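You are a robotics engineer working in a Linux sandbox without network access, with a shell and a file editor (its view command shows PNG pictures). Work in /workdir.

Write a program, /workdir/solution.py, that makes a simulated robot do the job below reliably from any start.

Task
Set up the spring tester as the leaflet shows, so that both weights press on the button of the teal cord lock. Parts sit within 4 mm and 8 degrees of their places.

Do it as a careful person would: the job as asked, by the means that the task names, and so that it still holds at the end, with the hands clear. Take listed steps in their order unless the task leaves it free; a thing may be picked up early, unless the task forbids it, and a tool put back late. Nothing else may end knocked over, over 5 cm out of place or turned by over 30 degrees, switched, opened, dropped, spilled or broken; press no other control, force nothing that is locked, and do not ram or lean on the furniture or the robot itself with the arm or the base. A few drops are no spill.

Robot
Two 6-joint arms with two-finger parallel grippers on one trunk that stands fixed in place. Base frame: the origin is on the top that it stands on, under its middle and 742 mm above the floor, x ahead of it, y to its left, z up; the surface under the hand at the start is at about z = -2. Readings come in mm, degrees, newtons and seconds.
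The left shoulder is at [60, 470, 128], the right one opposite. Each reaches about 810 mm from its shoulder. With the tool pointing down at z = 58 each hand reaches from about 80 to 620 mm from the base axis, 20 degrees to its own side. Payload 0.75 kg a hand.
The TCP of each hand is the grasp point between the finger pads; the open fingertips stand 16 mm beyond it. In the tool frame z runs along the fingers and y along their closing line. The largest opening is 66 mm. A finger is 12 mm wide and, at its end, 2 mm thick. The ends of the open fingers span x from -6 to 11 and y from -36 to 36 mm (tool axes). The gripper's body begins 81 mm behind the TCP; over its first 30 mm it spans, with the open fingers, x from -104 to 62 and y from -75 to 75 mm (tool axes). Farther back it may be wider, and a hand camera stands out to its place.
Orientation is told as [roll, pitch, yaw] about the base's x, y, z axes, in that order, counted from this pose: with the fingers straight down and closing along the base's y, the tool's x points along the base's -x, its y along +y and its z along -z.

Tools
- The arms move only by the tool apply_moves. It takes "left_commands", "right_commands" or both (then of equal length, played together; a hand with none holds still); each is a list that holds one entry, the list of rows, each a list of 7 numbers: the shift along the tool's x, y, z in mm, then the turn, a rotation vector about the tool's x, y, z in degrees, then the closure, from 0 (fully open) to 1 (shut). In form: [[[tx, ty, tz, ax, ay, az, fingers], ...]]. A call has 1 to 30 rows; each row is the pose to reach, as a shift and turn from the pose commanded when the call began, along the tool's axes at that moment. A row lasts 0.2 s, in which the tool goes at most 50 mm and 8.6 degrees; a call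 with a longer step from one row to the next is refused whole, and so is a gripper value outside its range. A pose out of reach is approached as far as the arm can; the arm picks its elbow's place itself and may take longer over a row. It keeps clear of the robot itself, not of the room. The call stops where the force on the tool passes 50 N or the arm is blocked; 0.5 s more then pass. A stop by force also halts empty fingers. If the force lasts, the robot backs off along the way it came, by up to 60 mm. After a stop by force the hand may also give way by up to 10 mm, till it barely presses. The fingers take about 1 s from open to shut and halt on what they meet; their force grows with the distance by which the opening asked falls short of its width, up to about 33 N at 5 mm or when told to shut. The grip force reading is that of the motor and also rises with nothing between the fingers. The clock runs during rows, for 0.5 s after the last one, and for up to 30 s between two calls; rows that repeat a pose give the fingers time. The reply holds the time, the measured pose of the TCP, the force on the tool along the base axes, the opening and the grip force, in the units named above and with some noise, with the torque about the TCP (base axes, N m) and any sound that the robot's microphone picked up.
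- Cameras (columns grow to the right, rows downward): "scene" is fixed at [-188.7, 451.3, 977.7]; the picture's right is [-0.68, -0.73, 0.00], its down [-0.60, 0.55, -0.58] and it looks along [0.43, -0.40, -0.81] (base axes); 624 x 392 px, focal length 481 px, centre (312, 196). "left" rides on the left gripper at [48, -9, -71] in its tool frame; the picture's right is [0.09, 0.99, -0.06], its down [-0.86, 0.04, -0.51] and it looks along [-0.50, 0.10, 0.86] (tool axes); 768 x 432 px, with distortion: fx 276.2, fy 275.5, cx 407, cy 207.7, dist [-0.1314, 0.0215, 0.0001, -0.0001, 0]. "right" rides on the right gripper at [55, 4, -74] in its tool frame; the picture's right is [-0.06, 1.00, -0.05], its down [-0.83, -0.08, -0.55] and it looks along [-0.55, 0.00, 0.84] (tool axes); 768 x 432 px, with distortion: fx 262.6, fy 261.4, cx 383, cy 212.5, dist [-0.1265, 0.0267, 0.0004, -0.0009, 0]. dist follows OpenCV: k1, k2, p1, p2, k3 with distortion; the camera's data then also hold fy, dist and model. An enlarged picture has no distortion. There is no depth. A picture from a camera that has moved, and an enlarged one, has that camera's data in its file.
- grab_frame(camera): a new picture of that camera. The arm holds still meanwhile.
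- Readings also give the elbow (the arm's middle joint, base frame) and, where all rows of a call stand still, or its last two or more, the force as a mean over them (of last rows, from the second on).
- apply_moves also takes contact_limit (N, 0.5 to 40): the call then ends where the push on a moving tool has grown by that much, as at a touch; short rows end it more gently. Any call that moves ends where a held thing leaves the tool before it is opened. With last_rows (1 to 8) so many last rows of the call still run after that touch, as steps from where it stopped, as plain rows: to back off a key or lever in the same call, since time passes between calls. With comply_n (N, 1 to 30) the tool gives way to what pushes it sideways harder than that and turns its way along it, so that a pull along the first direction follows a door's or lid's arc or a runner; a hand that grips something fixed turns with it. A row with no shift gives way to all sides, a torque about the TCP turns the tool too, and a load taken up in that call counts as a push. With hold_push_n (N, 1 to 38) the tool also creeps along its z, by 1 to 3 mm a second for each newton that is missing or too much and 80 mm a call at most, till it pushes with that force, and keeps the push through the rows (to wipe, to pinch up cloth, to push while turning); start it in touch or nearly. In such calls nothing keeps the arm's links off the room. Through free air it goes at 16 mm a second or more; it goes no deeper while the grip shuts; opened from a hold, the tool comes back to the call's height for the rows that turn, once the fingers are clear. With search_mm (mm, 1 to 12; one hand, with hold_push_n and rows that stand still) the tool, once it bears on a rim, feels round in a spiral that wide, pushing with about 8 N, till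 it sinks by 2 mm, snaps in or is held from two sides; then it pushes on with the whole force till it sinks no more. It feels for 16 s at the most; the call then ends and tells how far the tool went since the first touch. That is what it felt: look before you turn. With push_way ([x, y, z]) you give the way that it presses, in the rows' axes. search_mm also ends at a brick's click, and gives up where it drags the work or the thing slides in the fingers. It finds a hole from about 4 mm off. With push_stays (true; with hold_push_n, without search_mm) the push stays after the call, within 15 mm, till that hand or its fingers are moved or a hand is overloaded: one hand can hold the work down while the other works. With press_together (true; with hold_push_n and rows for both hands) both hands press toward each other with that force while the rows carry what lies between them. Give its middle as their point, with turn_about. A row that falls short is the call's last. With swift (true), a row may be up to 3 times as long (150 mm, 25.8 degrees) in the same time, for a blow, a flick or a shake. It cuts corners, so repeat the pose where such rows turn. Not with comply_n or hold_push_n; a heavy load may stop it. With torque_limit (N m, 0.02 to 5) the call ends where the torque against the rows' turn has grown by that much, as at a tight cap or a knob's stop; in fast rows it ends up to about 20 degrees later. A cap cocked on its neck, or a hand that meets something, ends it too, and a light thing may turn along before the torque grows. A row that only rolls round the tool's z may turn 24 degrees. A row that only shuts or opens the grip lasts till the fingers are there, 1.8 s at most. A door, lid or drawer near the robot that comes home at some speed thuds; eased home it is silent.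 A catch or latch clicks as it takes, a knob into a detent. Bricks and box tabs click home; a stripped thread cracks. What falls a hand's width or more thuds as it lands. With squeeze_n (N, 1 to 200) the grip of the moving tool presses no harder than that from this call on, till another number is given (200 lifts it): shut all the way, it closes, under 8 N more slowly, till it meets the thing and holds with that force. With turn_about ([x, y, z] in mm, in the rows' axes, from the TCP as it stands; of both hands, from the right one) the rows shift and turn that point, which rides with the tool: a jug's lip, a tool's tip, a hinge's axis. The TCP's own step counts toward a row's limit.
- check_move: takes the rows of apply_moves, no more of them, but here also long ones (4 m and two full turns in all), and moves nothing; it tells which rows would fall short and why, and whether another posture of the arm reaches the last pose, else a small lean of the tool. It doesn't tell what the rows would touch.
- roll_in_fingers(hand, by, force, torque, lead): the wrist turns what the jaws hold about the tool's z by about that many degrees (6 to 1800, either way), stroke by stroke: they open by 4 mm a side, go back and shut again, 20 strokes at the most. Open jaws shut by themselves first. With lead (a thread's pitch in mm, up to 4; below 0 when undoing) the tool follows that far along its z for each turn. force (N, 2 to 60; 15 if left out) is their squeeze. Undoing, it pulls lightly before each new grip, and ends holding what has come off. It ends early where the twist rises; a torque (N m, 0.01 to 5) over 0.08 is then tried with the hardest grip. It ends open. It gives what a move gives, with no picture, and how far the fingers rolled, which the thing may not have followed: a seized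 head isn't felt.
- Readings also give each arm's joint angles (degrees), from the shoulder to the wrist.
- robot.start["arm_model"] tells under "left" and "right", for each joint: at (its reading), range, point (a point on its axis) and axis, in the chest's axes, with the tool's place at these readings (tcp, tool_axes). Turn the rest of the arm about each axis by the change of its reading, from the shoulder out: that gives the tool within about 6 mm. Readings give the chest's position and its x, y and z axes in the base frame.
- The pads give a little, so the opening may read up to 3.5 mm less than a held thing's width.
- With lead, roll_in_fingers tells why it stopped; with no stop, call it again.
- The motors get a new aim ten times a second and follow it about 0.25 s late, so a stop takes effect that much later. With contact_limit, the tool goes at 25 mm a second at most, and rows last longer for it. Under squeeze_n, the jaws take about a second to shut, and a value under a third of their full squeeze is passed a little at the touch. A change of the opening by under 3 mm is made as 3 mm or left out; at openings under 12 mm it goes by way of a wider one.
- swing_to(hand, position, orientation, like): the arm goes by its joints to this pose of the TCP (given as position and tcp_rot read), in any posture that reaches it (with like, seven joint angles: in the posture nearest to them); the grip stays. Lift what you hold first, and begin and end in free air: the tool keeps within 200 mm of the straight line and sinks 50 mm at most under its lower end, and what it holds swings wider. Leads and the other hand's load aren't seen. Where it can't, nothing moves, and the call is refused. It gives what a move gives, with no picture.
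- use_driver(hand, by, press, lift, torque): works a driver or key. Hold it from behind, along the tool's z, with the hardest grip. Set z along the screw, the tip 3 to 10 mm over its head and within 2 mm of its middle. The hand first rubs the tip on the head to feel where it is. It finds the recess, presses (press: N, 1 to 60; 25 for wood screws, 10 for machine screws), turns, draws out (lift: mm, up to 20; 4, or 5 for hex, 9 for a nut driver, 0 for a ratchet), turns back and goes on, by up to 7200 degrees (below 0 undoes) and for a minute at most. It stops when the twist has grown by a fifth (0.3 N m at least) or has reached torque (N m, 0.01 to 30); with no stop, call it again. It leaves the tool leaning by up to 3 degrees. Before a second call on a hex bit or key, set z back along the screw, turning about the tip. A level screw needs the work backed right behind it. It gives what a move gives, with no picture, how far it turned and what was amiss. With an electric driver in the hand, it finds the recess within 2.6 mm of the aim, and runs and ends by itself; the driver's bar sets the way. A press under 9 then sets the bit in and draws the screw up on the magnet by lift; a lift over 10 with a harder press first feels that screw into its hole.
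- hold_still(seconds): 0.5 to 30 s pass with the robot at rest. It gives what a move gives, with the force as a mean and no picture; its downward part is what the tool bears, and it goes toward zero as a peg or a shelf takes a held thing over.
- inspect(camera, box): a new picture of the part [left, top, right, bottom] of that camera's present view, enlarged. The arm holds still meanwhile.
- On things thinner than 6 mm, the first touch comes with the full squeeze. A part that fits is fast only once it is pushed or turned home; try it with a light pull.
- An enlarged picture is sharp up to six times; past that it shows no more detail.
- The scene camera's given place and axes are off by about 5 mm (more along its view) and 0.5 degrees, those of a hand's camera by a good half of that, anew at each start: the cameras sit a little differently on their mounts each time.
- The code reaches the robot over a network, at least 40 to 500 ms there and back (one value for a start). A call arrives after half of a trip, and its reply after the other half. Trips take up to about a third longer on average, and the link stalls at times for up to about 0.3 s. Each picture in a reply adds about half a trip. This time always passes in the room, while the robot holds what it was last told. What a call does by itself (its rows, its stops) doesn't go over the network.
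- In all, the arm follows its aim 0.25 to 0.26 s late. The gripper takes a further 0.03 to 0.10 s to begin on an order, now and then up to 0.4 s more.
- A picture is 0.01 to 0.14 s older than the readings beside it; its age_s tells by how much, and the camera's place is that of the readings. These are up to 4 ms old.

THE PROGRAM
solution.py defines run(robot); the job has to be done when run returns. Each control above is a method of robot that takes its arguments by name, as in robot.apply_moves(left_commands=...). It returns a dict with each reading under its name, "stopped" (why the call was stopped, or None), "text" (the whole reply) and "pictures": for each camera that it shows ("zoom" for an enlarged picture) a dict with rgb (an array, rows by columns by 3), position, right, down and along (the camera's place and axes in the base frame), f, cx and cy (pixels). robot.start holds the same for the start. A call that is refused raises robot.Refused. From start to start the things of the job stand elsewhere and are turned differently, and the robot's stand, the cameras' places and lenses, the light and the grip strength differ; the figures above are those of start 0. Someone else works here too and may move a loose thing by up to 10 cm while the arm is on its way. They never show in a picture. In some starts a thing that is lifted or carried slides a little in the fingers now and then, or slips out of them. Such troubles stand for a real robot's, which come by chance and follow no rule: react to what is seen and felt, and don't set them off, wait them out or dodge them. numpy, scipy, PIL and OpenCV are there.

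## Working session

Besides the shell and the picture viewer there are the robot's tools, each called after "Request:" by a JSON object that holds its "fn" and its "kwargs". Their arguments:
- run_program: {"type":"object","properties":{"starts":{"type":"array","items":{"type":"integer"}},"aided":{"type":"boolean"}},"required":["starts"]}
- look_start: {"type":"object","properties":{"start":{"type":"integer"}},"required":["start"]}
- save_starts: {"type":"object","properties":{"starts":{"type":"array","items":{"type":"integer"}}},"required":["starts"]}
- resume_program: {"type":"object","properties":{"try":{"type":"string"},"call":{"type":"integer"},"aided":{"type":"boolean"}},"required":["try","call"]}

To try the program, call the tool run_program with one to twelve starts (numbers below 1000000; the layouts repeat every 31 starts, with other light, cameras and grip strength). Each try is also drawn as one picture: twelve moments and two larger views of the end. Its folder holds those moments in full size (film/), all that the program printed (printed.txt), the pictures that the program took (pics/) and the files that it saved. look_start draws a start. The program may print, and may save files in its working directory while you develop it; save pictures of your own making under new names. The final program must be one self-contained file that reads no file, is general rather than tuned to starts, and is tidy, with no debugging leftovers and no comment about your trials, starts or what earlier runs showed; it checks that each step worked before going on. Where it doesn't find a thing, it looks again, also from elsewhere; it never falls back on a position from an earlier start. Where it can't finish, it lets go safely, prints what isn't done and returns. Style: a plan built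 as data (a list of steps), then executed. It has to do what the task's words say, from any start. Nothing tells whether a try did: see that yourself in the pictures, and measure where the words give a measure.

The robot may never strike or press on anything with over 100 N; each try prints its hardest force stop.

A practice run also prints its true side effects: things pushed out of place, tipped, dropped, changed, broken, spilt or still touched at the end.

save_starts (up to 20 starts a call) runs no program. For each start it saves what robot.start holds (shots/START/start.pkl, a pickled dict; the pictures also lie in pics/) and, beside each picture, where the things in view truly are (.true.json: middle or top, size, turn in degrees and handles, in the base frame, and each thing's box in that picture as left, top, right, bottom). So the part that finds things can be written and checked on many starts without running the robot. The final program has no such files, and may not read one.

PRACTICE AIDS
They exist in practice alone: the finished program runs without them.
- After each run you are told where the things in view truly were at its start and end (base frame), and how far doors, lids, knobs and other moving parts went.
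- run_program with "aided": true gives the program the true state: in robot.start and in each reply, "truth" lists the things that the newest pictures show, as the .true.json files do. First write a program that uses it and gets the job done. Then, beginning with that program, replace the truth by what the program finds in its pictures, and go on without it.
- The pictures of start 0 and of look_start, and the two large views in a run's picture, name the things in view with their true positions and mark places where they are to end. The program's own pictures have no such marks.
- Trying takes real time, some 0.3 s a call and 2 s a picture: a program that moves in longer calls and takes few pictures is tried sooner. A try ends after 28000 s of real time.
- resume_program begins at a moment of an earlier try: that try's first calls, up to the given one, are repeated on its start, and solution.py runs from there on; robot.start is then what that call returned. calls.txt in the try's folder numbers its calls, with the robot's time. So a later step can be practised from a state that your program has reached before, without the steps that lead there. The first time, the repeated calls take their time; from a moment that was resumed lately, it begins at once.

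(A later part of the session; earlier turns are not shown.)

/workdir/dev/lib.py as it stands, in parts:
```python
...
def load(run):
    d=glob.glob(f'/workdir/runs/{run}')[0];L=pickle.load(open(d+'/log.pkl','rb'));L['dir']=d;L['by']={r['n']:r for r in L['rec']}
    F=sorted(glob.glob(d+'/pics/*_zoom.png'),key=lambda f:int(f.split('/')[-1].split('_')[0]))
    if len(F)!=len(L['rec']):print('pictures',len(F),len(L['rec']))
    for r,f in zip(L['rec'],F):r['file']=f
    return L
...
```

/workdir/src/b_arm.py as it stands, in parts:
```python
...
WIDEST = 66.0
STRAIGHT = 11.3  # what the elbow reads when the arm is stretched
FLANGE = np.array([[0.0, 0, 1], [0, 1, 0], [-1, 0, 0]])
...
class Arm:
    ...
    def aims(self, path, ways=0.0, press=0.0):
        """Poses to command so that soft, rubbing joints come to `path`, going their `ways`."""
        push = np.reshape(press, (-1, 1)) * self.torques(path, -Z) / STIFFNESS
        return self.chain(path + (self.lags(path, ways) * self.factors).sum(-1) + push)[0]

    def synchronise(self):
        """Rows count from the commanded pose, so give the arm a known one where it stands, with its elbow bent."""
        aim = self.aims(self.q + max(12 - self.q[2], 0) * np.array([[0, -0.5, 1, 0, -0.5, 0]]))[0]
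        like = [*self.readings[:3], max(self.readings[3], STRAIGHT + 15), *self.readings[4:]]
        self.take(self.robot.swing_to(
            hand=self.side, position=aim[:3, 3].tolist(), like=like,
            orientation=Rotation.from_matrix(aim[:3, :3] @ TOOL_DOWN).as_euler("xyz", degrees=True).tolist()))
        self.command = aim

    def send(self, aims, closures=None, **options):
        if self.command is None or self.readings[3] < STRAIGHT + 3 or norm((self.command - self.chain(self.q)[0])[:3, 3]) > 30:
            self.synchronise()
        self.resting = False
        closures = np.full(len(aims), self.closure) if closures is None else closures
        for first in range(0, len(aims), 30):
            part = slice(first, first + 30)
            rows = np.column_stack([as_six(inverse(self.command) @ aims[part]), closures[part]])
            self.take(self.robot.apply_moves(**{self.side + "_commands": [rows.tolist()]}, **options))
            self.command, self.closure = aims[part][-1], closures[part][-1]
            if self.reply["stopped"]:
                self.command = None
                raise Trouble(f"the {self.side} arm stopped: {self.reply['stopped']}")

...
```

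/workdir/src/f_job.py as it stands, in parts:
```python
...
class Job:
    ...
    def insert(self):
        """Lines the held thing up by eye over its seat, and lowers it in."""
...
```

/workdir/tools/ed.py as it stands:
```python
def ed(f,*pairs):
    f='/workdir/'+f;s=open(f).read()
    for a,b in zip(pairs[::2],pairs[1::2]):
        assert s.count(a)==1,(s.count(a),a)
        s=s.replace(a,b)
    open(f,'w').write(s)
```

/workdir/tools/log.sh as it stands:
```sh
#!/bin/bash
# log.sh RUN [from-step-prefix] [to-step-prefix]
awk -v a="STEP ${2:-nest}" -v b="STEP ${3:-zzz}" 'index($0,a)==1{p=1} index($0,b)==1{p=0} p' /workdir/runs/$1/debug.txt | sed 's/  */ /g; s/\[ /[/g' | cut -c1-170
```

```bash
cd /workdir && tools/log.sh 018_start41 "second post" "bridge" | head -50
```

```text
STEP second post into the base call 306 t 546.5 cpu 102
 plan post left 1.1 lean 15.0 [-51. -89. 126. -7. 63. 149.] None 0.9 s
 go 308 left [174. 298. 105.] [-51. -94. 121. -6. 73. 147.] off [-0.4 -0.8 -0.6]
 sight 310 post True 0.73 [0.19 -0.34 0.08 0.25 -0.02 -0. ] at [173.1 297.7 39.1] z[0. -0. 1.] err [-1.9 0.7 0.1]
 sight 311 rack True 0.89 [0.11 -0.58 0.13 -0.04 -0.04 0.08] at [221.1 288.5 7.7] z[0. -0. 1.] err [-1.9 2.5 -0.3]
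 plan post left 0.8 lean 15.0 [-51. -89. 125. -7. 64. 149.] None 1.0 s
 settle 0 [-0.54 -0.39 -0.72] [-0.45 -0.02 -0.1 ]
 line 312 [-0.49 0.12 0.48] [-2.2, 1.3, 0.0]
 settle 0 [-0.49 0.12 0.48] [0.06 0.16 0.14]
 TROUBLE 315 the fingers do not hold the post
 SEEK post
 go 319 left [320. 349. 271.] [-21. -94. 88. -6. 91. 71.] off [0.4 -0.7 -1.4]
 examine 322 rack 0.86 at [220. 289.9 7.2] z[0. -0. 1.] err [-3. 2.9 -0.8]
 examine 323 post 0.03 at [295.8 97. 35.6] z[-0. 0. 1.] err [-30.2 -73. 0.6]
 examine 324 post 0.03 at [271.9 275.7 38.7] z[0.01 -0.01 1. ] err [96.9 -21.3 -0.3]
 examine 325 post 0.03 at [225. 248.9 37.8] z[-0. -0. 1.] err [50. -48.1 -1.2]
 examine 326 post 0.1 at [202.1 325.8 42.7] z[-0.01 -0.01 1. ] err [27.1 28.8 3.7]
 examine 327 post 0.75 at [172.3 299.2 39.9] z[0. -0. 1.] err [-2.7 2.2 0.9]
 examine 328 post 0.18 at [159.5 275.1 3.9] z[-0.49 0.78 0.39] err [-15.5 -21.9 -35.1]
 examine 329 post 0.15 at [305.2 173.1 30.5] z[-0.37 0.84 0.4 ] err [-20.8 3.1 -4.5]
 examine 330 post 0.61 at [326.6 177. 35.3] z[-0. -0. 1.] err [0.6 7. 0.3]
 examine 331 post 0.2 at [274.7 142.3 30.3] z[-0.45 -0.75 0.48] err [-51.3 -27.7 -4.7]
 plan post left 1.5 lean -15.0 [-63. -86. 123. 6. 66. 11.] None 1.0 s
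 go 333 left [175. 293. 105.] [-63. -91. 118. 6. 75. 11.] off [1.3 -1.1 0.2]
 sight 335 post True 0.76 [0.3 -1.58 -0.33 -0.1 -0.09 0.01] at [172.6 297.7 39.6] z[0. 0. 1.] err [-2.4 0.7 0.6]
 sight 336 rack True 0.89 [0.92 -1.08 0.64 -0.14 -0.15 0.1 ] at [220.9 288.8 7.8] z[-0. -0. 1.] err [-2.1 1.8 -0.2]
 plan post left 1.1 lean -15.0 [-63. -86. 122. 6. 66. 11.] None 1.0 s
 settle 1 [0.92 -0.19 0.24] [-0.19 -0.01 0.05]
 line 338 [0.37 -1.58 -0.02] [0.2, -2.3, -0.2]
 settle 1 [-0.08 -0.63 -0.4 ] [-0.08 0.15 0.04]
 grip 344 4 0.61 [-0.09 0.02 0.25 0.06 0.1 0.02] 12.5 at [171.8 297.9 81.9] z[0.01 -0. 1. ] err [-2.2 0.9 0.9]
 go 345 left [300. 91. 81.] [-61. -47. 62. 4. 87. 8.] off [-0.8 -1.6 0.2]
 sight 347 base True 0.72 [0.01 -0.2 0.61 0.13 0.16 0.22] at [312.6 136.9 5.9] z[0.01 0. 1. ] err [2.6 5.9 -0.1]
 grip 348 4 0.62 [0.06 0. -0.1 0.07 -0.03 0.02] 12.5 at [296.7 96.7 59.4] z[0. 0.01 1. ] err [4.7 4.7 0.4]
 line 349 [-0.55 1.25 0.53] [-2.3, 3.0, -1.7]
 line 350 [1.31 -0.4 -0.46] [4.5, -6.6, -0.5]
 sight 352 base True 0.73 [-0. -0.02 -0.14 0.01 0.01 0.01] at [312.6 136.9 5.8] z[0.01 0. 1. ] err [2.6 5.9 -0.2]
 grip 353 4 0.65 [-0. -0. 0.02 0.02 0.04 0.01] 12.5 at [299.4 97. 49. ] z[0. 0.01 1. ] err [4.4 5. 0. ]
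 settle 3 [0.5 0.09 0.4 ] [-0.03 0.08 -0.02]
 line 357 [-0.52 -0.78 0.54] [-0.1, -0.2, -2.6]
 line 358 [-0.12 -0.47 -0.52] [1.6, -1.4, -1.8]
 line 359 [-0.22 -0.29 1.6 ] [-3.5, 7.4, -2.2]
 line 360 [-0.1 -0.27 1.4 ] [-2.6, 6.8, -2.5]
 line 361 [0.44 -0.44 0.7 ] [2.0, -3.6, 2.0]
 sight 367 base True 0.75 [0.13 -0.21 -0.09 -0.01 -0.03 -0.05] at [312.8 136.7 5.7] z[0.01 0. 1. ] err [2.8 5.7 -0.3]
 sight 368 post True 0.85 [-0.08 -0.31 0.21 0.16 -0.2 -0. ] at [297.9 97.2 35.1] z[0. 0. 1.] err [4.9 5.2 0.1]
```

```bash
cd /workdir && sed -n 308,320p runs/018_start41/calls.txt; ls runs/018_start41 runs/018_start41/film; python3 - <<'E'
import pickle,numpy as np
np.set_printoptions(suppress=True,precision=1,linewidth=200)
L=pickle.load(open('runs/018_start41/log.pkl','rb'))
for m in L['mot']:
    if 311<=m['n']<=319: print(m['n'],m['side'],m['q0'],m['q1'],len(m['aims']),m['f'])
E
grep -h " grip " runs/01[678]_*/debug.txt | awk '{for(i=1;i<=NF;i++) if($i=="at") print $(i-1)}' | sort -n | uniq -c | awk '{printf "%s:%s ",$2,$1}'
```

```text
308 555.6 s apply_moves
309 556.7 s hold_still
310 556.7 s inspect
311 557.0 s inspect
312 560.7 s apply_moves
313 562.7 s apply_moves
314 563.8 s apply_moves
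315 566.6 s apply_moves
316 567.7 s apply_moves
317 570.5 s apply_moves
318 571.8 s apply_moves
319 577.6 s apply_moves
320 578.6 s hold_still
runs/018_start41:
calls.txt
debug.txt
film
film.png
log.pkl
pics
printed.txt
solution.py

runs/018_start41/film:
00_0s.png
01_40s.png
02_75s.png
03_128s.png
04_164s.png
05_234s.png
06_292s.png
07_408s.png
08_504s.png
09_695s.png
10_813s.png
11_933s.png
312 left [-50.9 -94.  121.   -6.4  72.8 147.5] [-50.9 -88.8 125.4  -6.8  63.8 148.7] 10 [-2.2, 1.3, 0.0]
313 left [-50.9 -88.8 125.4  -6.8  63.8 148.7] [-51.1 -88.8 125.4  -6.8  63.8 148.5] 7 [1.5, 1.4, 1.9]
314 left [-51.1 -88.8 125.4  -6.8  63.8 148.5] [-51.1 -88.8 125.4  -6.9  63.8 148.4] 3 [1.8, -1.5, 0.4]
315 left [-51.1 -88.8 125.4  -6.9  63.8 148.4] [-51.  -93.7 120.7  -6.5  73.3 147.2] 11 [2.9, -2.8, -0.7]
316 left [-51.  -93.7 120.7  -6.5  73.3 147.2] [-51.  -93.7 120.7  -6.4  73.4 147.2] 3 [-1.9, 3.3, -0.2]
317 left [-51.  -93.7 120.7  -6.4  73.4 147.2] [-51.1 -97.  115.5  -6.2  81.7 145.5] 10 [2.1, 0.8, -0.9]
318 left [-51.1 -97.  115.5  -6.2  81.7 145.5] [-51.  -97.  115.5  -6.3  81.6 145.6] 3 [-1.1, -0.3, 1.6]
319 left [-51.  -97.  115.5  -6.3  81.6 145.6] [-21.4 -94.1  87.8  -6.5  91.   71.3] 26 [2.3, -0.8, 0.9]
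9.4:3 9.5:12 9.6:59 9.7:39 9.8:34 9.9:94 10.0:15 10.1:35 10.3:6 12.4:1 12.5:33 12.6:35 12.7:70 12.8:38 12.9:26 13.0:10 21.2:2 21.3:15 21.4:38 21.5:16 21.6:22 21.7:9 21.8:3 22.3:3 22.4:21 22.5:9 22.6:19 22.7:14 22.8:22 22.9:6 23.0:13 23.1:3 23.2:1 42.1:12 42.2:12 42.4:6 42.5:7 42.6:20 42.8:15 42.9:20 43.0:3 43.1:12 43.2:26 43.3:9 43.4:41 43.5:18 43.6:9 43.7:3 
```

```bash
cd /workdir && python3 - <<'E'
import pickle,numpy as np,glob
for f in sorted(glob.glob('runs/01[5678]_*/log.pkl')):
    s=pickle.load(open(f,'rb'))['start']
    e=(s['left_joint angles'][3],s['right_joint angles'][3])
    if min(e)<50:print(f,e,s['left_position'],s['right_position'])
E
python3 - <<'E'
exec(open('/workdir/tools/ed.py').read())
ed('src/b_arm.py','''        aim = self.aims(self.q + max(12 - self.q[2], 0) * np.array([[0, -0.5, 1, 0, -0.5, 0]]))[0]
        like = [*self.readings[:3], max(self.readings[3], STRAIGHT + 15), *self.readings[4:]]
''','''        bend = (self.readings[3] < STRETCHED) * np.array([0, -18, 30, 0, -12, 0])
        aim, like = self.aims(self.q + bend[None])[0], (self.readings + np.insert(bend, 2, 0)).tolist()
''','''self.readings[3] < STRAIGHT + 3 or''','''self.readings[3] < STRETCHED or''',
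'''STRAIGHT = 11.3  # what the elbow reads when the arm is stretched''','''STRETCHED = 21.0  # an elbow that reads less may fold the wrong way''')
E
grep -n "STRAIGHT\|STRETCHED" src/*.py; cat build.sh
```

```text
runs/015_start10/log.pkl (75.9, 32.2) [304.9, 287.4, 336.3] [286.4, -15.9, 235.7]
runs/015_start11/log.pkl (48.8, 76.1) [340.9, 89.5, 245.6] [306.0, -175.7, 261.6]
runs/016_start10/log.pkl (75.9, 32.2) [304.9, 287.4, 336.3] [286.4, -15.9, 235.7]
runs/016_start12/log.pkl (91.0, 42.8) [348.2, 275.0, 232.2] [286.2, -13.5, 203.1]
runs/016_start14/log.pkl (91.1, 23.8) [361.7, 469.0, 278.2] [287.4, 10.7, 201.1]
runs/016_start16/log.pkl (79.9, 36.7) [272.6, 227.7, 307.9] [347.8, -40.3, 204.4]
runs/016_start18/log.pkl (86.1, 25.4) [326.3, 363.8, 311.6] [286.5, 5.0, 210.6]
runs/016_start19/log.pkl (82.1, 46.6) [353.1, 223.6, 234.0] [346.8, -55.7, 201.6]
runs/017_start10/log.pkl (75.9, 32.2) [304.9, 287.4, 336.3] [286.4, -15.9, 235.7]
runs/017_start32/log.pkl (97.8, 11.1) [323.4, 386.0, 268.9] [286.8, 16.1, 199.1]
runs/017_start34/log.pkl (92.2, 44.4) [316.3, 387.4, 299.4] [286.1, -16.9, 203.0]
runs/017_start36/log.pkl (82.0, 34.2) [343.7, 237.9, 254.2] [286.9, -0.8, 202.7]
runs/017_start37/log.pkl (75.8, 43.6) [292.0, 200.0, 292.2] [346.9, -54.8, 208.0]
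runs/017_start38/log.pkl (32.4, 95.7) [350.3, 37.2, 207.1] [350.7, -353.0, 245.7]
runs/018_start11/log.pkl (48.8, 76.1) [340.9, 89.5, 245.6] [306.0, -175.7, 261.6]
runs/018_start32/log.pkl (97.8, 11.1) [323.4, 386.0, 268.9] [286.8, 16.1, 199.1]
runs/018_start41/log.pkl (82.5, 37.6) [412.7, 397.8, 259.9] [348.0, -43.4, 209.7]
runs/018_start45/log.pkl (88.2, 34.1) [341.9, 486.9, 306.7] [286.5, 0.7, 200.7]
runs/018_start47/log.pkl (94.3, 49.3) [322.5, 321.5, 263.7] [284.8, -26.8, 204.8]
src/b_arm.py:4:STRETCHED = 21.0  # an elbow that reads less may fold the wrong way
src/b_arm.py:140:        bend = (self.readings[3] < STRETCHED) * np.array([0, -18, 30, 0, -12, 0])
src/b_arm.py:148:        if self.command is None or self.readings[3] < STRETCHED or norm((self.command - self.chain(self.q)[0])[:3, 3]) > 30:
#!/bin/bash
# ./build.sh [debug [stop-at-step]]
cd /workdir
cat src/*.py > solution.py
if [ "$1" = debug ]; then cat dev/debug_tail.py >> solution.py; echo "STOP='$2'" >> solution.py; fi
python3 -c "import runpy;runpy.run_path('solution.py')" && wc -l solution.py
```

```bash
cd /workdir && ./build.sh debug && echo "FAULT=1" >> solution.py && tail -3 solution.py
```

```text
1487 solution.py
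        pickle.dump(dict(rec=REC,survey=SURVEY,mot=MOT,cal=[(a.offsets,a.mount) for a in j.arms],start=dict(robot.start)),open('log.pkl','wb'))
STOP=''
FAULT=1
```

Request:
{"fn": "run_program", "kwargs": {"starts": [32,62,64,65,66,67,68,69,70,71,72,73], "aided": true}}

```text
start 32: the program ran to its end; ended at 7335 s after 4817 calls; force stops 0; side effects: none; picture: runs/019_start32/film.png
truly, at the start (base frame, mm): tester base middle [232.0, 82.0, 4.0], turned -88.0 degrees; brass nest middle [156.0, 240.0, 3.0], turned -152.0 degrees; cord lock middle [289.0, 91.0, 1.0], turned -42.0 degrees; tester post middle [275.0, 329.0, 37.0], turned -178.0 degrees; tester post middle [324.0, 320.0, 37.0], turned 37.0 degrees; guide bridge middle [362.0, 151.0, 2.0], turned -108.0 degrees; push rod middle [429.0, 281.0, 41.0], turned 118.0 degrees; ring weight middle [357.0, -87.0, 4.0], turned 7.0 degrees; ring weight middle [446.0, 79.0, 4.0], turned -110.0 degrees; teal lock button middle [280.0, 98.0, 1.0], slid to -0.0 (shut 0.0, open 4.0); tester rack middle [291.0, 283.0, 6.0], turned -101.0 degrees; leaflet middle [607.0, 73.0, 128.0], turned -94.0 degrees; large lock barrel middle [189.0, -300.0, 21.0], turned -94.0 degrees; large lock barrel middle [171.0, -334.0, 21.0], turned -154.0 degrees; barrel rack middle [171.0, -334.0, 4.0], turned -119.0 degrees; large lock barrel middle [153.0, -367.0, 21.0], turned -109.0 degrees
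truly, at the end (base frame, mm): tester base middle [232.0, 82.0, 4.0], turned -88.0 degrees; brass nest middle [231.0, 82.0, 15.0], turned -144.0 degrees; cord lock middle [231.0, 82.0, 23.0], turned 155.0 degrees; tester post middle [233.0, 40.0, 33.0], turned -157.0 degrees; tester post middle [230.0, 124.0, 33.0], turned -20.0 degrees; guide bridge middle [232.0, 82.0, 60.0], turned -88.0 degrees; push rod middle [233.0, 83.0, 83.0], turned -9.0 degrees; ring weight middle [368.0, 11.0, 4.0], turned -15.0 degrees; ring weight middle [283.0, 50.0, 17.0], turned -113.0 degrees; leaflet middle [518.0, -529.0, 128.0], turned -96.0 degrees; tester rack middle [294.0, 280.0, 6.0], turned -105.0 degrees; large lock barrel middle [171.0, -334.0, 21.0], turned -154.0 degrees; large lock barrel middle [153.0, -367.0, 21.0], turned -109.0 degrees; large lock barrel middle [189.0, -300.0, 21.0], turned -94.0 degrees; barrel rack middle [171.0, -334.0, 4.0], turned -119.0 degrees; button rack middle [211.0, -696.0, 4.0], turned -97.0 degrees
truly, parts that move: teal lock button slides from 0 (shut) to 4 (open) mm: -0 at the start, -0 to 0.1 on the way, -0 at the end
raise both hands: the right arm stopped: stopped in row 28 (right hand): the arm was blocked; the commanded pose is now the measured one
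raise both hands: the right arm stopped: stopped in row 21 (right hand): the arm was blocked; the commanded pose is now the measured one
nest into the base's pocket: injected drop
cord lock into the nest, button up: injected drop
first post into the base: injected drop
second post into the base: injected drop
bridge onto the posts: injected drop
push rod through the bridge: injected drop
push rod through the bridge: the left arm stopped: stopped in row 17 (left hand): the held thing left the tool; the commanded pose is now the measured one
push rod through the bridge: the push rod is not where it is seen from afar
first weight onto the rod: injected drop
first weight onto the rod: the weight is not where it is seen from afar
first weight onto the rod: the weight is not where it is seen from afar
first weight onto the rod: the weight is nowhere to be seen
first weight onto the rod: the weight is nowhere to be seen
first weight onto the rod: the weight is not where it is seen from afar
first weight onto the rod: the weight caught on the rim
Not done: first weight onto the rod; second weight onto the rod; check the tester from the side; take both hands away

start 62: the program ran to its end; ended at 2746 s after 1888 calls; force stops 0; side effects: tester post was dropped, not set down; tester bridge was dropped, not set down; tester weight was dropped, not set down; tester nest was dropped, not set down; picture: runs/019_start62/film.png
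truly, at the start (base frame, mm): tester base middle [85.0, 132.0, 7.0], turned -62.0 degrees; brass nest middle [316.0, 24.0, 6.0], turned -153.0 degrees; cord lock middle [250.0, 152.0, 3.0], turned -35.0 degrees; tester post middle [308.0, 350.0, 40.0], turned -25.0 degrees; tester post middle [354.0, 368.0, 40.0], turned -52.0 degrees; guide bridge middle [384.0, 136.0, 5.0], turned 19.0 degrees; push rod middle [289.0, 318.0, 44.0], turned -3.0 degrees; ring weight middle [156.0, -151.0, 7.0], turned 64.0 degrees; ring weight middle [216.0, -34.0, 7.0], turned -130.0 degrees; leaflet middle [484.0, -556.0, 131.0], turned -97.0 degrees; barrel rack middle [220.0, -333.0, 7.0], turned -54.0 degrees; tester rack middle [346.0, 320.0, 9.0], turned -68.0 degrees; large lock barrel middle [197.0, -303.0, 24.0], turned -29.0 degrees; teal lock button middle [241.0, 159.0, 3.0], slid to -0.0 (shut 0.0, open 4.0)
truly, at the end (base frame, mm): tester base middle [85.0, 132.0, 7.0], turned -62.0 degrees; brass nest middle [85.0, 132.0, 18.0], turned 174.0 degrees; cord lock middle [85.0, 132.0, 26.0], turned 57.0 degrees; tester post middle [68.0, 170.0, 37.0], turned -110.0 degrees; tester post middle [107.0, 96.0, 37.0], turned -73.0 degrees; guide bridge middle [91.0, 135.0, 65.0], turned -62.0 degrees; push rod middle [97.0, 139.0, 83.0], turned -52.0 degrees; ring weight middle [104.0, 144.0, 104.0], turned 20.0 degrees; ring weight middle [99.0, 140.0, 87.0], turned -150.0 degrees; large lock barrel middle [242.0, -364.0, 24.0], turned -44.0 degrees; leaflet middle [484.0, -556.0, 131.0], turned -97.0 degrees; large lock barrel middle [220.0, -333.0, 24.0], turned -89.0 degrees; tester rack middle [346.0, 321.0, 9.0], turned -68.0 degrees; barrel rack middle [220.0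, -333.0, 7.0], turned -54.0 degrees
truly, parts that move: teal lock button slides from 0 (shut) to 4 (open) mm: -0 at the start, -0 to 2.5 on the way, 1.1 at the end
nest into the base's pocket: injected drop
cord lock into the nest, button up: injected drop
first post into the base: injected drop
second post into the base: injected drop
bridge onto the posts: injected drop
push rod through the bridge: injected drop
first weight onto the rod: injected drop
second weight onto the rod: injected drop
second weight onto the rod: no hand can get at the weight
second weight onto the rod: the weight is nowhere to be seen
second weight onto the rod: the weight is nowhere to be seen
second weight onto the rod: the weight is nowhere to be seen
second weight onto the rod: the weight is nowhere to be seen
second weight onto the rod: the weight is nowhere to be seen
Not done: second weight onto the rod; check the tester from the side; take both hands away

start 64: the program ran to its end; ended at 2448 s after 1509 calls; force stops 0; side effects: none; picture: runs/019_start64/film.png
truly, at the start (base frame, mm): tester base middle [170.0, -63.0, 6.0], turned -48.0 degrees; brass nest middle [381.0, 81.0, 5.0], turned -73.0 degrees; cord lock middle [322.0, -85.0, 2.0], turned 53.0 degrees; tester post middle [231.0, 282.0, 39.0], turned 127.0 degrees; tester post middle [280.0, 272.0, 39.0], turned 54.0 degrees; guide bridge middle [376.0, -110.0, 4.0], turned 77.0 degrees; push rod middle [175.0, 75.0, 42.0], turned 157.0 degrees; ring weight middle [331.0, -36.0, 6.0], turned 6.0 degrees; ring weight middle [212.0, -189.0, 6.0], turned -50.0 degrees; teal lock button middle [315.0, -94.0, 2.0], slid to -0.0 (shut 0.0, open 4.0); large lock barrel middle [283.0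, -335.0, 22.0], turned -98.0 degrees; tester rack middle [248.0, 236.0, 8.0], turned -101.0 degrees; barrel rack middle [263.0, -367.0, 6.0], turned -123.0 degrees; leaflet middle [607.0, 55.0, 129.0], turned -91.0 degrees; leaflet middle [520.0, -528.0, 129.0], turned -101.0 degrees
truly, at the end (base frame, mm): tester base middle [170.0, -63.0, 6.0], turned -48.0 degrees; brass nest middle [169.0, -63.0, 17.0], turned -77.0 degrees; cord lock middle [170.0, -65.0, 27.0], turned -62.0 degrees; tester post middle [197.0, -94.0, 35.0], turned -64.0 degrees; tester post middle [89.0, 4.0, 4.0], turned 54.0 degrees; guide bridge middle [169.0, -65.0, 46.0], turned -44.0 degrees; push rod middle [308.0, -139.0, 16.0], turned -132.0 degrees; ring weight middle [373.0, 16.0, 6.0], turned 5.0 degrees; ring weight middle [212.0, -189.0, 6.0], turned -50.0 degrees; large lock barrel middle [242.0, -399.0, 22.0], turned -113.0 degrees; large lock barrel middle [263.0, -367.0, 22.0], turned -158.0 degrees; large lock barrel middle [283.0, -335.0, 22.0], turned -98.0 degrees; leaflet middle [520.0, -528.0, 129.0], turned -101.0 degrees; barrel rack middle [263.0, -367.0, 6.0], turned -123.0 degrees; tester rack middle [247.0, 235.0, 8.0], turned -101.0 degrees
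truly, parts that move: teal lock button slides from 0 (shut) to 4 (open) mm: -0 at the start, -0 to -0 on the way, -0 at the end
nest into the base's pocket: injected drop
cord lock into the nest, button up: the cord lock can't be made out in the fingers
cord lock into the nest, button up: injected drop
first post into the base: injected drop
first post into the base: injected drop
second post into the base: no hand can get at the post
bridge onto the posts: injected drop
push rod through the bridge: injected drop
push rod through the bridge: the push rod is nowhere to be seen
push rod through the bridge: the base is not where it is seen from afar
push rod through the bridge: the push rod caught on the rim
push rod through the bridge: the push rod caught on the rim
push rod through the bridge: the push rod caught on the rim
push rod through the bridge: the push rod caught on the rim
Not done: push rod through the bridge; first weight onto the rod; second weight onto the rod; check the tester from the side; take both hands away

start 65: the program ran to its end; ended at 10227 s after 5505 calls; force stops 0; side effects: none; picture: runs/019_start65/film.png
truly, at the start (base frame, mm): tester base middle [162.0, 150.0, 1.0], turned 31.0 degrees; brass nest middle [187.0, -9.0, 0.0], turned 154.0 degrees; cord lock middle [408.0, 285.0, -2.0], turned -40.0 degrees; tester post middle [284.0, 374.0, 34.0], turned -172.0 degrees; tester post middle [316.0, 335.0, 34.0], turned -42.0 degrees; guide bridge middle [281.0, 9.0, -1.0], turned -120.0 degrees; push rod middle [361.0, -50.0, 38.0], turned 13.0 degrees; ring weight middle [363.0, 140.0, 1.0], turned 1.0 degrees; ring weight middle [240.0, -158.0, 1.0], turned 88.0 degrees; leaflet middle [547.0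, 4.0, 125.0], turned -102.0 degrees; tester rack middle [267.0, 328.0, 3.0], turned -141.0 degrees; teal lock button middle [399.0, 292.0, -2.0], slid to -0.0 (shut 0.0, open 4.0); large lock barrel middle [244.0, -307.0, 18.0], turned -121.0 degrees; barrel rack middle [212.0, -328.0, 1.0], turned -146.0 degrees
truly, at the end (base frame, mm): tester base middle [162.0, 150.0, 1.0], turned 31.0 degrees; brass nest middle [161.0, 150.0, 12.0], turned 93.0 degrees; cord lock middle [161.0, 150.0, 20.0], turned -103.0 degrees; tester post middle [308.0, 4.0, -1.0], turned -30.0 degrees; tester post middle [195.0, 170.0, 31.0], turned -70.0 degrees; guide bridge middle [157.0, 147.0, 46.0], turned -148.0 degrees; push rod middle [361.0, -50.0, 38.0], turned 13.0 degrees; ring weight middle [363.0, 140.0, 1.0], turned 1.0 degrees; ring weight middle [240.0, -158.0, 1.0], turned 88.0 degrees; leaflet middle [408.0, -554.0, 125.0], turned -118.0 degrees; large lock barrel middle [244.0, -307.0, 18.0], turned -121.0 degrees; large lock barrel middle [212.0, -328.0, 18.0], turned 179.0 degrees; tester rack middle [266.0, 327.0, 3.0], turned -140.0 degrees; large lock barrel middle [181.0, -349.0, 18.0], turned -136.0 degrees; barrel rack middle [212.0, -328.0, 1.0], turned -146.0 degrees; teal lock button middle [161.0, 150.0, 32.0], slid to -0.0 (shut 0.0, open 4.0)
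truly, parts that move: teal lock button slides from 0 (shut) to 4 (open) mm: -0 at the start, -0 to -0 on the way, -0 at the end
nest into the base's pocket: injected drop
cord lock into the nest, button up: injected drop
first post into the base: injected drop
first post into the base: injected drop
first post into the base: the post is not where it is seen from afar
first post into the base: the post is not where it is seen from afar
first post into the base: the post is not where it is seen from afar
bridge onto the posts: injected drop
bridge onto the posts: the fingers do not hold the bridge
bridge onto the posts: the left arm stopped: stopped in row 3 (left hand): the held thing left the tool; the commanded pose is now the measured one
bridge onto the posts: the bridge is not seen in its seat
bridge onto the posts: the bridge is not seen in its seat
bridge onto the posts: the bridge can't reach its seat as it is held
bridge onto the posts: the bridge is not seen in its seat
Not done: bridge onto the posts; push rod through the bridge; first weight onto the rod; second weight onto the rod; check the tester from the side; take both hands away

start 66: the program ran to its end; ended at 2448 s after 1144 calls; force stops 0; side effects: none; picture: runs/019_start66/film.png
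truly, at the start (base frame, mm): tester base middle [157.0, -58.0, 0.0], turned -82.0 degrees; brass nest middle [171.0, -275.0, -1.0], turned 152.0 degrees; cord lock middle [251.0, 223.0, -3.0], turned -136.0 degrees; tester post middle [314.0, 191.0, 33.0], turned -18.0 degrees; tester post middle [360.0, 171.0, 33.0], turned 91.0 degrees; guide bridge middle [357.0, -231.0, -2.0], turned -113.0 degrees; push rod middle [394.0, 78.0, 37.0], turned -98.0 degrees; ring weight middle [289.0, -99.0, 0.0], turned -150.0 degrees; ring weight middle [363.0, -111.0, 0.0], turned 168.0 degrees; leaflet middle [587.0, -131.0, 124.0], turned -90.0 degrees; tester rack middle [320.0, 143.0, 2.0], turned -114.0 degrees; teal lock button middle [260.0, 231.0, -3.0], slid to -0.0 (shut 0.0, open 4.0); large lock barrel middle [249.0, -498.0, 17.0], turned -71.0 degrees
truly, at the end (base frame, mm): tester base middle [157.0, -58.0, 0.0], turned -82.0 degrees; brass nest middle [157.0, -58.0, 11.0], turned 102.0 degrees; cord lock middle [157.0, -57.0, 19.0], turned 27.0 degrees; tester post middle [151.0, -16.0, 29.0], turned 140.0 degrees; tester post middle [163.0, -99.0, 29.0], turned -160.0 degrees; guide bridge middle [157.0, -58.0, 56.0], turned 98.0 degrees; push rod middle [156.0, -59.0, 78.0], turned -147.0 degrees; ring weight middle [157.0, -60.0, 100.0], turned -47.0 degrees; ring weight middle [156.0, -59.0, 82.0], turned 117.0 degrees; large lock barrel middle [249.0, -498.0, 17.0], turned -71.0 degrees; large lock barrel middle [246.0, -536.0, 17.0], turned -131.0 degrees; barrel rack middle [246.0, -536.0, 0.0], turned -96.0 degrees; large lock barrel middle [242.0, -574.0, 17.0], turned -86.0 degrees; leaflet middle [522.0, -634.0, 124.0], turned -70.0 degrees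; tester rack middle [320.0, 143.0, 2.0], turned -114.0 degrees
truly, parts that move: teal lock button slides from 0 (shut) to 4 (open) mm: -0 at the start, -0 to 1.3 on the way, 1.3 at the end
nest into the base's pocket: injected drop
cord lock into the nest, button up: injected drop
first post into the base: injected drop
first post into the base: injected drop
bridge onto the posts: injected drop
push rod through the bridge: injected drop
push rod through the bridge: the base is not where it is seen from afar
push rod through the bridge: the base is not where it is seen from afar
push rod through the bridge: the base is not where it is seen from afar
push rod through the bridge: the base is not where it is seen from afar
push rod through the bridge: the base is not where it is seen from afar
first weight onto the rod: injected drop
second weight onto the rod: injected drop
The spring tester is set up.

start 67: the program ran to its end; ended at 1734 s after 1000 calls; force stops 0; side effects: none; picture: runs/019_start67/film.png
truly, at the start (base frame, mm): tester base middle [284.0, 76.0, 1.0], turned 11.0 degrees; brass nest middle [92.0, -2.0, 0.0], turned 48.0 degrees; cord lock middle [278.0, -55.0, -3.0], turned 134.0 degrees; tester post middle [253.0, 249.0, 34.0], turned -20.0 degrees; tester post middle [302.0, 259.0, 34.0], turned -114.0 degrees; guide bridge middle [85.0, -158.0, -1.0], turned 54.0 degrees; push rod middle [158.0, 259.0, 38.0], turned -163.0 degrees; ring weight middle [167.0, 49.0, 1.0], turned -160.0 degrees; ring weight middle [376.0, -97.0, 1.0], turned -128.0 degrees; teal lock button middle [286.0, -64.0, -3.0], slid to -0.0 (shut 0.0, open 4.0); tester rack middle [286.0, 213.0, 3.0], turned -79.0 degrees; leaflet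 middle [509.0, 201.0, 125.0], turned -78.0 degrees; large lock barrel middle [256.0, -383.0, 18.0], turned -82.0 degrees; barrel rack middle [256.0, -383.0, 1.0], turned -47.0 degrees; large lock barrel middle [282.0, -411.0, 18.0], turned -37.0 degrees
truly, at the end (base frame, mm): tester base middle [283.0, 77.0, 1.0], turned 11.0 degrees; brass nest middle [284.0, 77.0, 12.0], turned 67.0 degrees; cord lock middle [286.0, 78.0, 22.0], turned 171.0 degrees; tester post middle [300.0, 172.0, 21.0], turned 21.0 degrees; tester post middle [324.0, 85.0, 30.0], turned 135.0 degrees; guide bridge middle [285.0, 77.0, 42.0], turned -169.0 degrees; push rod middle [279.0, -116.0, 11.0], turned 49.0 degrees; ring weight middle [167.0, 49.0, 1.0], turned -160.0 degrees; ring weight middle [376.0, -97.0, 1.0], turned -128.0 degrees; large lock barrel middle [282.0, -411.0, 18.0], turned -37.0 degrees; large lock barrel middle [256.0, -383.0, 18.0], turned -82.0 degrees; barrel rack middle [256.0, -383.0, 1.0], turned -47.0 degrees; leaflet middle [509.0, 201.0, 125.0], turned -78.0 degrees; tester rack middle [285.0, 214.0, 3.0], turned -79.0 degrees; leaflet middle [615.0, -529.0, 125.0], turned -86.0 degrees
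truly, parts that move: teal lock button slides from 0 (shut) to 4 (open) mm: -0 at the start, -0 to 0.2 on the way, -0 at the end
nest into the base's pocket: injected drop
cord lock into the nest, button up: injected drop
first post into the base: injected drop
second post into the base: injected drop
bridge onto the posts: injected drop
push rod through the bridge: injected drop
push rod through the bridge: the push rod caught on the rim
push rod through the bridge: the push rod caught on the rim
push rod through the bridge: the push rod caught on the rim
push rod through the bridge: the push rod caught on the rim
push rod through the bridge: the push rod caught on the rim
push rod through the bridge: the push rod caught on the rim
Not done: push rod through the bridge; first weight onto the rod; second weight onto the rod; check the tester from the side; take both hands away

start 68: the program ran to its end; ended at 2947 s after 1755 calls; force stops 0; side effects: none; picture: runs/019_start68/film.png
truly, at the start (base frame, mm): tester base middle [138.0, -10.0, 6.0], turned -155.0 degrees; brass nest middle [279.0, -241.0, 5.0], turned -163.0 degrees; cord lock middle [284.0, -55.0, 17.0], turned -26.0 degrees; tester post middle [276.0, 226.0, 39.0], turned -20.0 degrees; tester post middle [323.0, 244.0, 39.0], turned -53.0 degrees; guide bridge middle [282.0, 1.0, 4.0], turned 102.0 degrees; push rod middle [70.0, 116.0, 43.0], turned 176.0 degrees; ring weight middle [405.0, -150.0, 6.0], turned -164.0 degrees; ring weight middle [366.0, 45.0, 6.0], turned 79.0 degrees; teal lock button middle [284.0, -44.0, 17.0], slid to -0.0 (shut 0.0, open 4.0); leaflet middle [555.0, 71.0, 130.0], turned -83.0 degrees; tester rack middle [314.0, 196.0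, 8.0], turned -70.0 degrees
truly, at the end (base frame, mm): tester base middle [138.0, -10.0, 6.0], turned -155.0 degrees; brass nest middle [138.0, -10.0, 17.0], turned -121.0 degrees; cord lock middle [136.0, -11.0, 27.0], turned -104.0 degrees; tester post middle [270.0, 195.0, 49.0], turned -25.0 degrees; tester post middle [100.0, -28.0, 35.0], turned 60.0 degrees; guide bridge middle [136.0, -11.0, 47.0], turned -154.0 degrees; push rod middle [68.0, 104.0, 43.0], turned 147.0 degrees; ring weight middle [405.0, -150.0, 6.0], turned -164.0 degrees; ring weight middle [366.0, 45.0, 6.0], turned 79.0 degrees; large lock barrel middle [274.0, -464.0, 23.0], turned -89.0 degrees; large lock barrel middle [252.0, -433.0, 23.0], turned -29.0 degrees; large lock barrel middle [297.0, -494.0, 23.0], turned -44.0 degrees; barrel rack middle [274.0, -464.0, 6.0], turned -54.0 degrees; leaflet middle [533.0, -575.0, 130.0], turned -86.0 degrees; tester rack middle [314.0, 196.0, 8.0], turned -70.0 degrees
truly, parts that move: teal lock button slides from 0 (shut) to 4 (open) mm: -0 at the start, -0 to -0 on the way, -0 at the end
nest into the base's pocket: injected drop
cord lock into the nest, button up: injected drop
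first post into the base: injected drop
second post into the base: injected drop
bridge onto the posts: injected drop
bridge onto the posts: the bridge is not seen in its seat
push rod through the bridge: injected drop
push rod through the bridge: the push rod caught on the rim
push rod through the bridge: the push rod caught on the rim
push rod through the bridge: the push rod caught on the rim
push rod through the bridge: the push rod caught on the rim
push rod through the bridge: the push rod caught on the rim
push rod through the bridge: the push rod caught on the rim
Not done: push rod through the bridge; first weight onto the rod; second weight onto the rod; check the tester from the side; take both hands away

start 69: the program ran to its end; ended at 1558 s after 778 calls; force stops 0; side effects: none; picture: runs/019_start69/film.png
truly, at the start (base frame, mm): tester base middle [204.0, -109.0, 5.0], turned 78.0 degrees; brass nest middle [69.0, -153.0, 4.0], turned -78.0 degrees; cord lock middle [254.0, -177.0, 2.0], turned 149.0 degrees; tester post middle [155.0, 224.0, 38.0], turned 45.0 degrees; tester post middle [201.0, 243.0, 38.0], turned 177.0 degrees; guide bridge middle [231.0, 72.0, 3.0], turned 176.0 degrees; push rod middle [321.0, -71.0, 42.0], turned -3.0 degrees; ring weight middle [342.0, -177.0, 5.0], turned -23.0 degrees; ring weight middle [245.0, -274.0, 5.0], turned -108.0 degrees; leaflet middle [497.0, 111.0, 129.0], turned -98.0 degrees; tester rack middle [194.0, 194.0, 7.0], turned -68.0 degrees; teal lock button middle [263.0, -183.0, 2.0], slid to -0.0 (shut 0.0, open 4.0); large lock barrel middle [200.0, -389.0, 22.0], turned -63.0 degrees; large lock barrel middle [201.0, -426.0, 22.0], turned -123.0 degrees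; barrel rack middle [201.0, -426.0, 5.0], turned -88.0 degrees; large lock barrel middle [203.0, -464.0, 22.0], turned -78.0 degrees
truly, at the end (base frame, mm): tester base middle [203.0, -109.0, 5.0], turned 78.0 degrees; brass nest middle [204.0, -109.0, 16.0], turned 30.0 degrees; cord lock middle [204.0, -109.0, 24.0], turned 165.0 degrees; tester post middle [212.0, -68.0, 34.0], turned 89.0 degrees; tester post middle [195.0, -151.0, 34.0], turned -136.0 degrees; guide bridge middle [203.0, -110.0, 61.0], turned 78.0 degrees; push rod middle [202.0, -110.0, 83.0], turned 3.0 degrees; ring weight middle [202.0, -111.0, 87.0], turned 164.0 degrees; ring weight middle [201.0, -111.0, 105.0], turned -27.0 degrees; large lock barrel middle [201.0, -426.0, 22.0], turned -123.0 degrees; large lock barrel middle [203.0, -464.0, 22.0], turned -78.0 degrees; large lock barrel middle [200.0, -389.0, 22.0], turned -63.0 degrees; barrel rack middle [201.0, -426.0, 5.0], turned -88.0 degrees; leaflet middle [494.0, -677.0, 129.0], turned -88.0 degrees; tester rack middle [194.0, 195.0, 7.0], turned -68.0 degrees; leaflet middle [497.0, 111.0, 129.0], turned -98.0 degrees
truly, parts that move: teal lock button slides from 0 (shut) to 4 (open) mm: -0 at the start, -0 to 1.3 on the way, 1.3 at the end
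nest into the base's pocket: injected drop
cord lock into the nest, button up: injected drop
first post into the base: injected drop
bridge onto the posts: injected drop
push rod through the bridge: injected drop
first weight onto the rod: injected drop
first weight onto the rod: injected drop
The spring tester is set up.

start 70: the program ran to its end; ended at 2221 s after 1324 calls; force stops 0; side effects: tester rod is still touched; picture: runs/019_start70/film.png
truly, at the start (base frame, mm): tester base middle [229.0, 55.0, 5.0], turned -141.0 degrees; brass nest middle [330.0, 150.0, 4.0], turned 39.0 degrees; cord lock middle [91.0, 258.0, 1.0], turned -89.0 degrees; tester post middle [153.0, 240.0, 38.0], turned 155.0 degrees; tester post middle [201.0, 254.0, 38.0], turned -140.0 degrees; guide bridge middle [321.0, -65.0, 3.0], turned 29.0 degrees; push rod middle [291.0, 257.0, 41.0], turned -158.0 degrees; ring weight middle [326.0, -165.0, 5.0], turned -127.0 degrees; ring weight middle [206.0, -213.0, 5.0], turned -89.0 degrees; large lock barrel middle [334.0, -328.0, 21.0], turned -18.0 degrees; leaflet middle [614.0, -492.0, 128.0], turned -98.0 degrees; large lock barrel middle [300.0, -310.0, 21.0], turned -63.0 degrees; barrel rack middle [300.0, -310.0, 5.0], turned -28.0 degrees; leaflet middle [477.0, 259.0, 128.0], turned -71.0 degrees; large lock barrel middle [267.0, -292.0, 21.0], turned -3.0 degrees; button rack middle [372.0, -708.0, 5.0], turned -79.0 degrees
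truly, at the end (base frame, mm): tester base middle [229.0, 55.0, 5.0], turned -141.0 degrees; brass nest middle [229.0, 55.0, 16.0], turned 23.0 degrees; tester post middle [153.0, 127.0, 3.0], turned -90.0 degrees; tester post middle [197.0, 29.0, 34.0], turned -108.0 degrees; guide bridge middle [228.0, 54.0, 45.0], turned -141.0 degrees; push rod middle [322.0, 414.0, 289.0], turned -40.0 degrees; ring weight middle [326.0, -165.0, 5.0], turned -127.0 degrees; ring weight middle [206.0, -213.0, 5.0], turned -89.0 degrees; large lock barrel middle [334.0, -328.0, 21.0], turned -18.0 degrees; large lock barrel middle [300.0, -310.0, 21.0], turned -63.0 degrees; leaflet middle [477.0, 259.0, 128.0], turned -71.0 degrees; large lock barrel middle [267.0, -292.0, 21.0], turned -3.0 degrees; barrel rack middle [300.0, -310.0, 5.0], turned -28.0 degrees; leaflet middle [614.0, -492.0, 128.0], turned -98.0 degrees; tester rack middle [189.0, 208.0, 7.0], turned -73.0 degrees; button rack middle [372.0, -708.0, 5.0], turned -79.0 degrees
truly, parts that move: teal lock button slides from 0 (shut) to 4 (open) mm: -0 at the start, -0 to -0 on the way, -0 at the end
nest into the base's pocket: injected drop
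cord lock into the nest, button up: injected drop
first post into the base: injected drop
second post into the base: injected drop
bridge onto the posts: injected drop
bridge onto the posts: the right arm stopped: stopped in row 3 (right hand): the held thing left the tool; the commanded pose is now the measured one
bridge onto the posts: the bridge is not seen in its seat
bridge onto the posts: the bridge is not seen in its seat
push rod through the bridge: injected drop
push rod through the bridge: the left arm has no clear way
push rod through the bridge: the push rod caught on the rim
push rod through the bridge: the left arm has no clear way
push rod through the bridge: the push rod caught on the rim
push rod through the bridge: the push rod caught on the rim
push rod through the bridge: the left arm has no clear way
lay the part down: the left arm has no clear way
lay the part down: the left arm has no clear way
Not done: push rod through the bridge; first weight onto the rod; second weight onto the rod; check the tester from the side; take both hands away

start 71: the program ran to its end; ended at 4362 s after 2549 calls; force stops 0; side effects: none; picture: runs/019_start71/film.png
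truly, at the start (base frame, mm): tester base middle [254.0, -49.0, 6.0], turned -156.0 degrees; brass nest middle [125.0, -118.0, 5.0], turned 117.0 degrees; cord lock middle [375.0, -88.0, 2.0], turned 43.0 degrees; tester post middle [174.0, 247.0, 39.0], turned 41.0 degrees; tester post middle [224.0, 246.0, 39.0], turned 47.0 degrees; guide bridge middle [401.0, -150.0, 4.0], turned -7.0 degrees; push rod middle [412.0, 27.0, 42.0], turned 161.0 degrees; ring weight middle [316.0, -242.0, 6.0], turned 9.0 degrees; ring weight middle [378.0, -322.0, 6.0], turned 82.0 degrees; teal lock button middle [367.0, -96.0, 2.0], slid to -0.0 (shut 0.0, open 4.0); leaflet middle [568.0, 66.0, 129.0], turned -90.0 degrees; tester rack middle [198.0, 205.0, 8.0], turned -92.0 degrees; barrel rack middle [272.0, -515.0, 6.0], turned -108.0 degrees
truly, at the end (base frame, mm): tester base middle [254.0, -49.0, 6.0], turned -156.0 degrees; brass nest middle [254.0, -48.0, 17.0], turned 108.0 degrees; cord lock middle [254.0, -48.0, 25.0], turned 178.0 degrees; tester post middle [112.0, 144.0, 4.0], turned 119.0 degrees; tester post middle [219.0, -64.0, 36.0], turned -77.0 degrees; guide bridge middle [259.0, -46.0, 51.0], turned -155.0 degrees; push rod middle [412.0, 27.0, 42.0], turned 161.0 degrees; ring weight middle [316.0, -242.0, 6.0], turned 9.0 degrees; ring weight middle [378.0, -322.0, 6.0], turned 82.0 degrees; large lock barrel middle [283.0, -479.0, 22.0], turned -83.0 degrees; large lock barrel middle [272.0, -515.0, 22.0], turned -143.0 degrees; large lock barrel middle [260.0, -551.0, 22.0], turned -98.0 degrees; barrel rack middle [272.0, -515.0, 6.0], turned -108.0 degrees; tester rack middle [198.0, 204.0, 8.0], turned -91.0 degrees
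truly, parts that move: teal lock button slides from 0 (shut) to 4 (open) mm: -0 at the start, -0 to -0 on the way, -0 at the end
nest into the base's pocket: injected drop
cord lock into the nest, button up: injected drop
first post into the base: injected drop
second post into the base: injected drop
bridge onto the posts: injected drop
bridge onto the posts: the bridge is not seen in its seat
bridge onto the posts: the bridge is not seen in its seat
bridge onto the posts: the bridge is not seen in its seat
bridge onto the posts: the fingers do not hold the bridge
bridge onto the posts: the bridge is not seen in its seat
bridge onto the posts: the bridge is not seen in its seat
Not done: bridge onto the posts; push rod through the bridge; first weight onto the rod; second weight onto the rod; check the tester from the side; take both hands away

start 72: the program ran to its end; ended at 5812 s after 3815 calls; force stops 0; side effects: none; picture: runs/019_start72/film.png
truly, at the start (base frame, mm): tester base middle [310.0, 131.0, 6.0], turned -113.0 degrees; brass nest middle [129.0, 80.0, 5.0], turned -144.0 degrees; cord lock middle [411.0, 33.0, 2.0], turned 45.0 degrees; tester post middle [175.0, 297.0, 39.0], turned 25.0 degrees; tester post middle [210.0, 334.0, 39.0], turned 78.0 degrees; guide bridge middle [309.0, -41.0, 4.0], turned 76.0 degrees; push rod middle [233.0, -72.0, 42.0], turned -47.0 degrees; ring weight middle [403.0, -110.0, 6.0], turned -79.0 degrees; ring weight middle [47.0, -108.0, 6.0], turned 32.0 degrees; teal lock button middle [403.0, 25.0, 2.0], slid to -0.0 (shut 0.0, open 4.0); tester rack middle [223.0, 287.0, 8.0], turned -43.0 degrees; leaflet middle [589.0, 133.0, 129.0], turned -93.0 degrees; large lock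 barrel middle [206.0, -398.0, 22.0], turned -69.0 degrees
truly, at the end (base frame, mm): tester base middle [310.0, 131.0, 6.0], turned -113.0 degrees; brass nest middle [310.0, 131.0, 17.0], turned -146.0 degrees; cord lock middle [309.0, 129.0, 27.0], turned -133.0 degrees; tester post middle [294.0, 92.0, 35.0], turned -147.0 degrees; tester post middle [410.0, 106.0, 4.0], turned -157.0 degrees; guide bridge middle [310.0, 129.0, 46.0], turned -114.0 degrees; push rod middle [234.0, -81.0, 42.0], turned -108.0 degrees; ring weight middle [403.0, -110.0, 6.0], turned -79.0 degrees; ring weight middle [47.0, -108.0, 6.0], turned 32.0 degrees; large lock barrel middle [238.0, -419.0, 22.0], turned -24.0 degrees; large lock barrel middle [206.0, -398.0, 22.0], turned -69.0 degrees; barrel rack middle [206.0, -398.0, 6.0], turned -34.0 degrees; leaflet middle [505.0, -569.0, 129.0], turned -45.0 degrees; tester rack middle [223.0, 287.0, 8.0], turned -44.0 degrees; teal lock button middle [308.0, 125.0, 38.0], slid to -0.0 (shut 0.0, open 4.0); button rack middle [249.0, -723.0, 6.0], turned -94.0 degrees
truly, parts that move: teal lock button slides from 0 (shut) to 4 (open) mm: -0 at the start, -0 to 0.2 on the way, -0 at the end
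nest into the base's pocket: injected drop
cord lock into the nest, button up: injected drop
first post into the base: injected drop
first post into the base: the post is not where it is seen from afar
second post into the base: injected drop
bridge onto the posts: injected drop
bridge onto the posts: the bridge is not seen in its seat
bridge onto the posts: the bridge is not seen in its seat
bridge onto the posts: the bridge is not seen in its seat
bridge onto the posts: the fingers do not hold the bridge
push rod through the bridge: injected drop
push rod through the bridge: the push rod caught on the rim
push rod through the bridge: the push rod caught on the rim
push rod through the bridge: the push rod caught on the rim
push rod through the bridge: the push rod caught on the rim
push rod through the bridge: the base is nowhere to be seen
push rod through the bridge: the base is nowhere to be seen
Not done: push rod through the bridge; first weight onto the rod; second weight onto the rod; check the tester from the side; take both hands away

start 73: the program ran to its end; ended at 894 s after 379 calls; force stops 0; side effects: none; picture: runs/019_start73/film.png
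truly, at the start (base frame, mm): tester base middle [261.0, -78.0, 7.0], turned 70.0 degrees; brass nest middle [124.0, -80.0, 6.0], turned -99.0 degrees; cord lock middle [319.0, -101.0, 4.0], turned -170.0 degrees; tester post middle [321.0, 200.0, 40.0], turned -147.0 degrees; tester post middle [370.0, 192.0, 40.0], turned 98.0 degrees; guide bridge middle [279.0, -243.0, 5.0], turned -159.0 degrees; push rod middle [212.0, 175.0, 44.0], turned -166.0 degrees; ring weight middle [62.0, -263.0, 8.0], turned -146.0 degrees; ring weight middle [168.0, -219.0, 8.0], turned 101.0 degrees; tester rack middle [338.0, 155.0, 9.0], turned -100.0 degrees; teal lock button middle [330.0, -99.0, 4.0], slid to -0.0 (shut 0.0, open 4.0); leaflet middle [560.0, -102.0, 131.0], turned -98.0 degrees; barrel rack middle [254.0, -476.0, 7.0], turned -98.0 degrees; large lock barrel middle [249.0, -513.0, 24.0], turned -88.0 degrees
truly, at the end (base frame, mm): tester base middle [261.0, -78.0, 7.0], turned 70.0 degrees; brass nest middle [261.0, -78.0, 18.0], turned 127.0 degrees; cord lock middle [298.0, -215.0, 4.0], turned -81.0 degrees; tester post middle [321.0, 200.0, 40.0], turned -147.0 degrees; tester post middle [370.0, 192.0, 40.0], turned 98.0 degrees; guide bridge middle [279.0, -243.0, 5.0], turned -159.0 degrees; push rod middle [212.0, 175.0, 44.0], turned -166.0 degrees; ring weight middle [62.0, -263.0, 8.0], turned -146.0 degrees; ring weight middle [168.0, -219.0, 8.0], turned 101.0 degrees; large lock barrel middle [259.0, -438.0, 24.0], turned -73.0 degrees; large lock barrel middle [254.0, -476.0, 24.0], turned -133.0 degrees; large lock barrel middle [249.0, -513.0, 24.0], turned -88.0 degrees; barrel rack middle [254.0, -476.0, 7.0], turned -98.0 degrees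; teal lock button middle [309.0, -214.0, 4.0], slid to -0.0 (shut 0.0, open 4.0); tester rack middle [338.0, 155.0, 9.0], turned -100.0 degrees; leaflet middle [473.0, -726.0, 131.0], turned -113.0 degrees
truly, parts that move: teal lock button slides from 0 (shut) to 4 (open) mm: -0 at the start, -0 to -0 on the way, -0 at the end
nest into the base's pocket: injected drop
nest into the base's pocket: the left arm has no clear way
nest into the base's pocket: the nest can't reach its seat as it is held
cord lock into the nest, button up: injected drop
cord lock into the nest, button up: the cord lock is not where it is seen from afar
cord lock into the nest, button up: the right arm stopped: stopped in row 7 (right hand): the held thing left the tool; the commanded pose is now the measured one
cord lock into the nest, button up: no hand can get at the cord lock
cord lock into the nest, button up: no hand can get at the cord lock
cord lock into the nest, button up: no hand can get at the cord lock
cord lock into the nest, button up: no hand can get at the cord lock
Not done: cord lock into the nest, button up; first post into the base; second post into the base; bridge onto the posts; push rod through the bridge; first weight onto the rod; second weight onto the rod; check the tester from the side; take both hands away
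```

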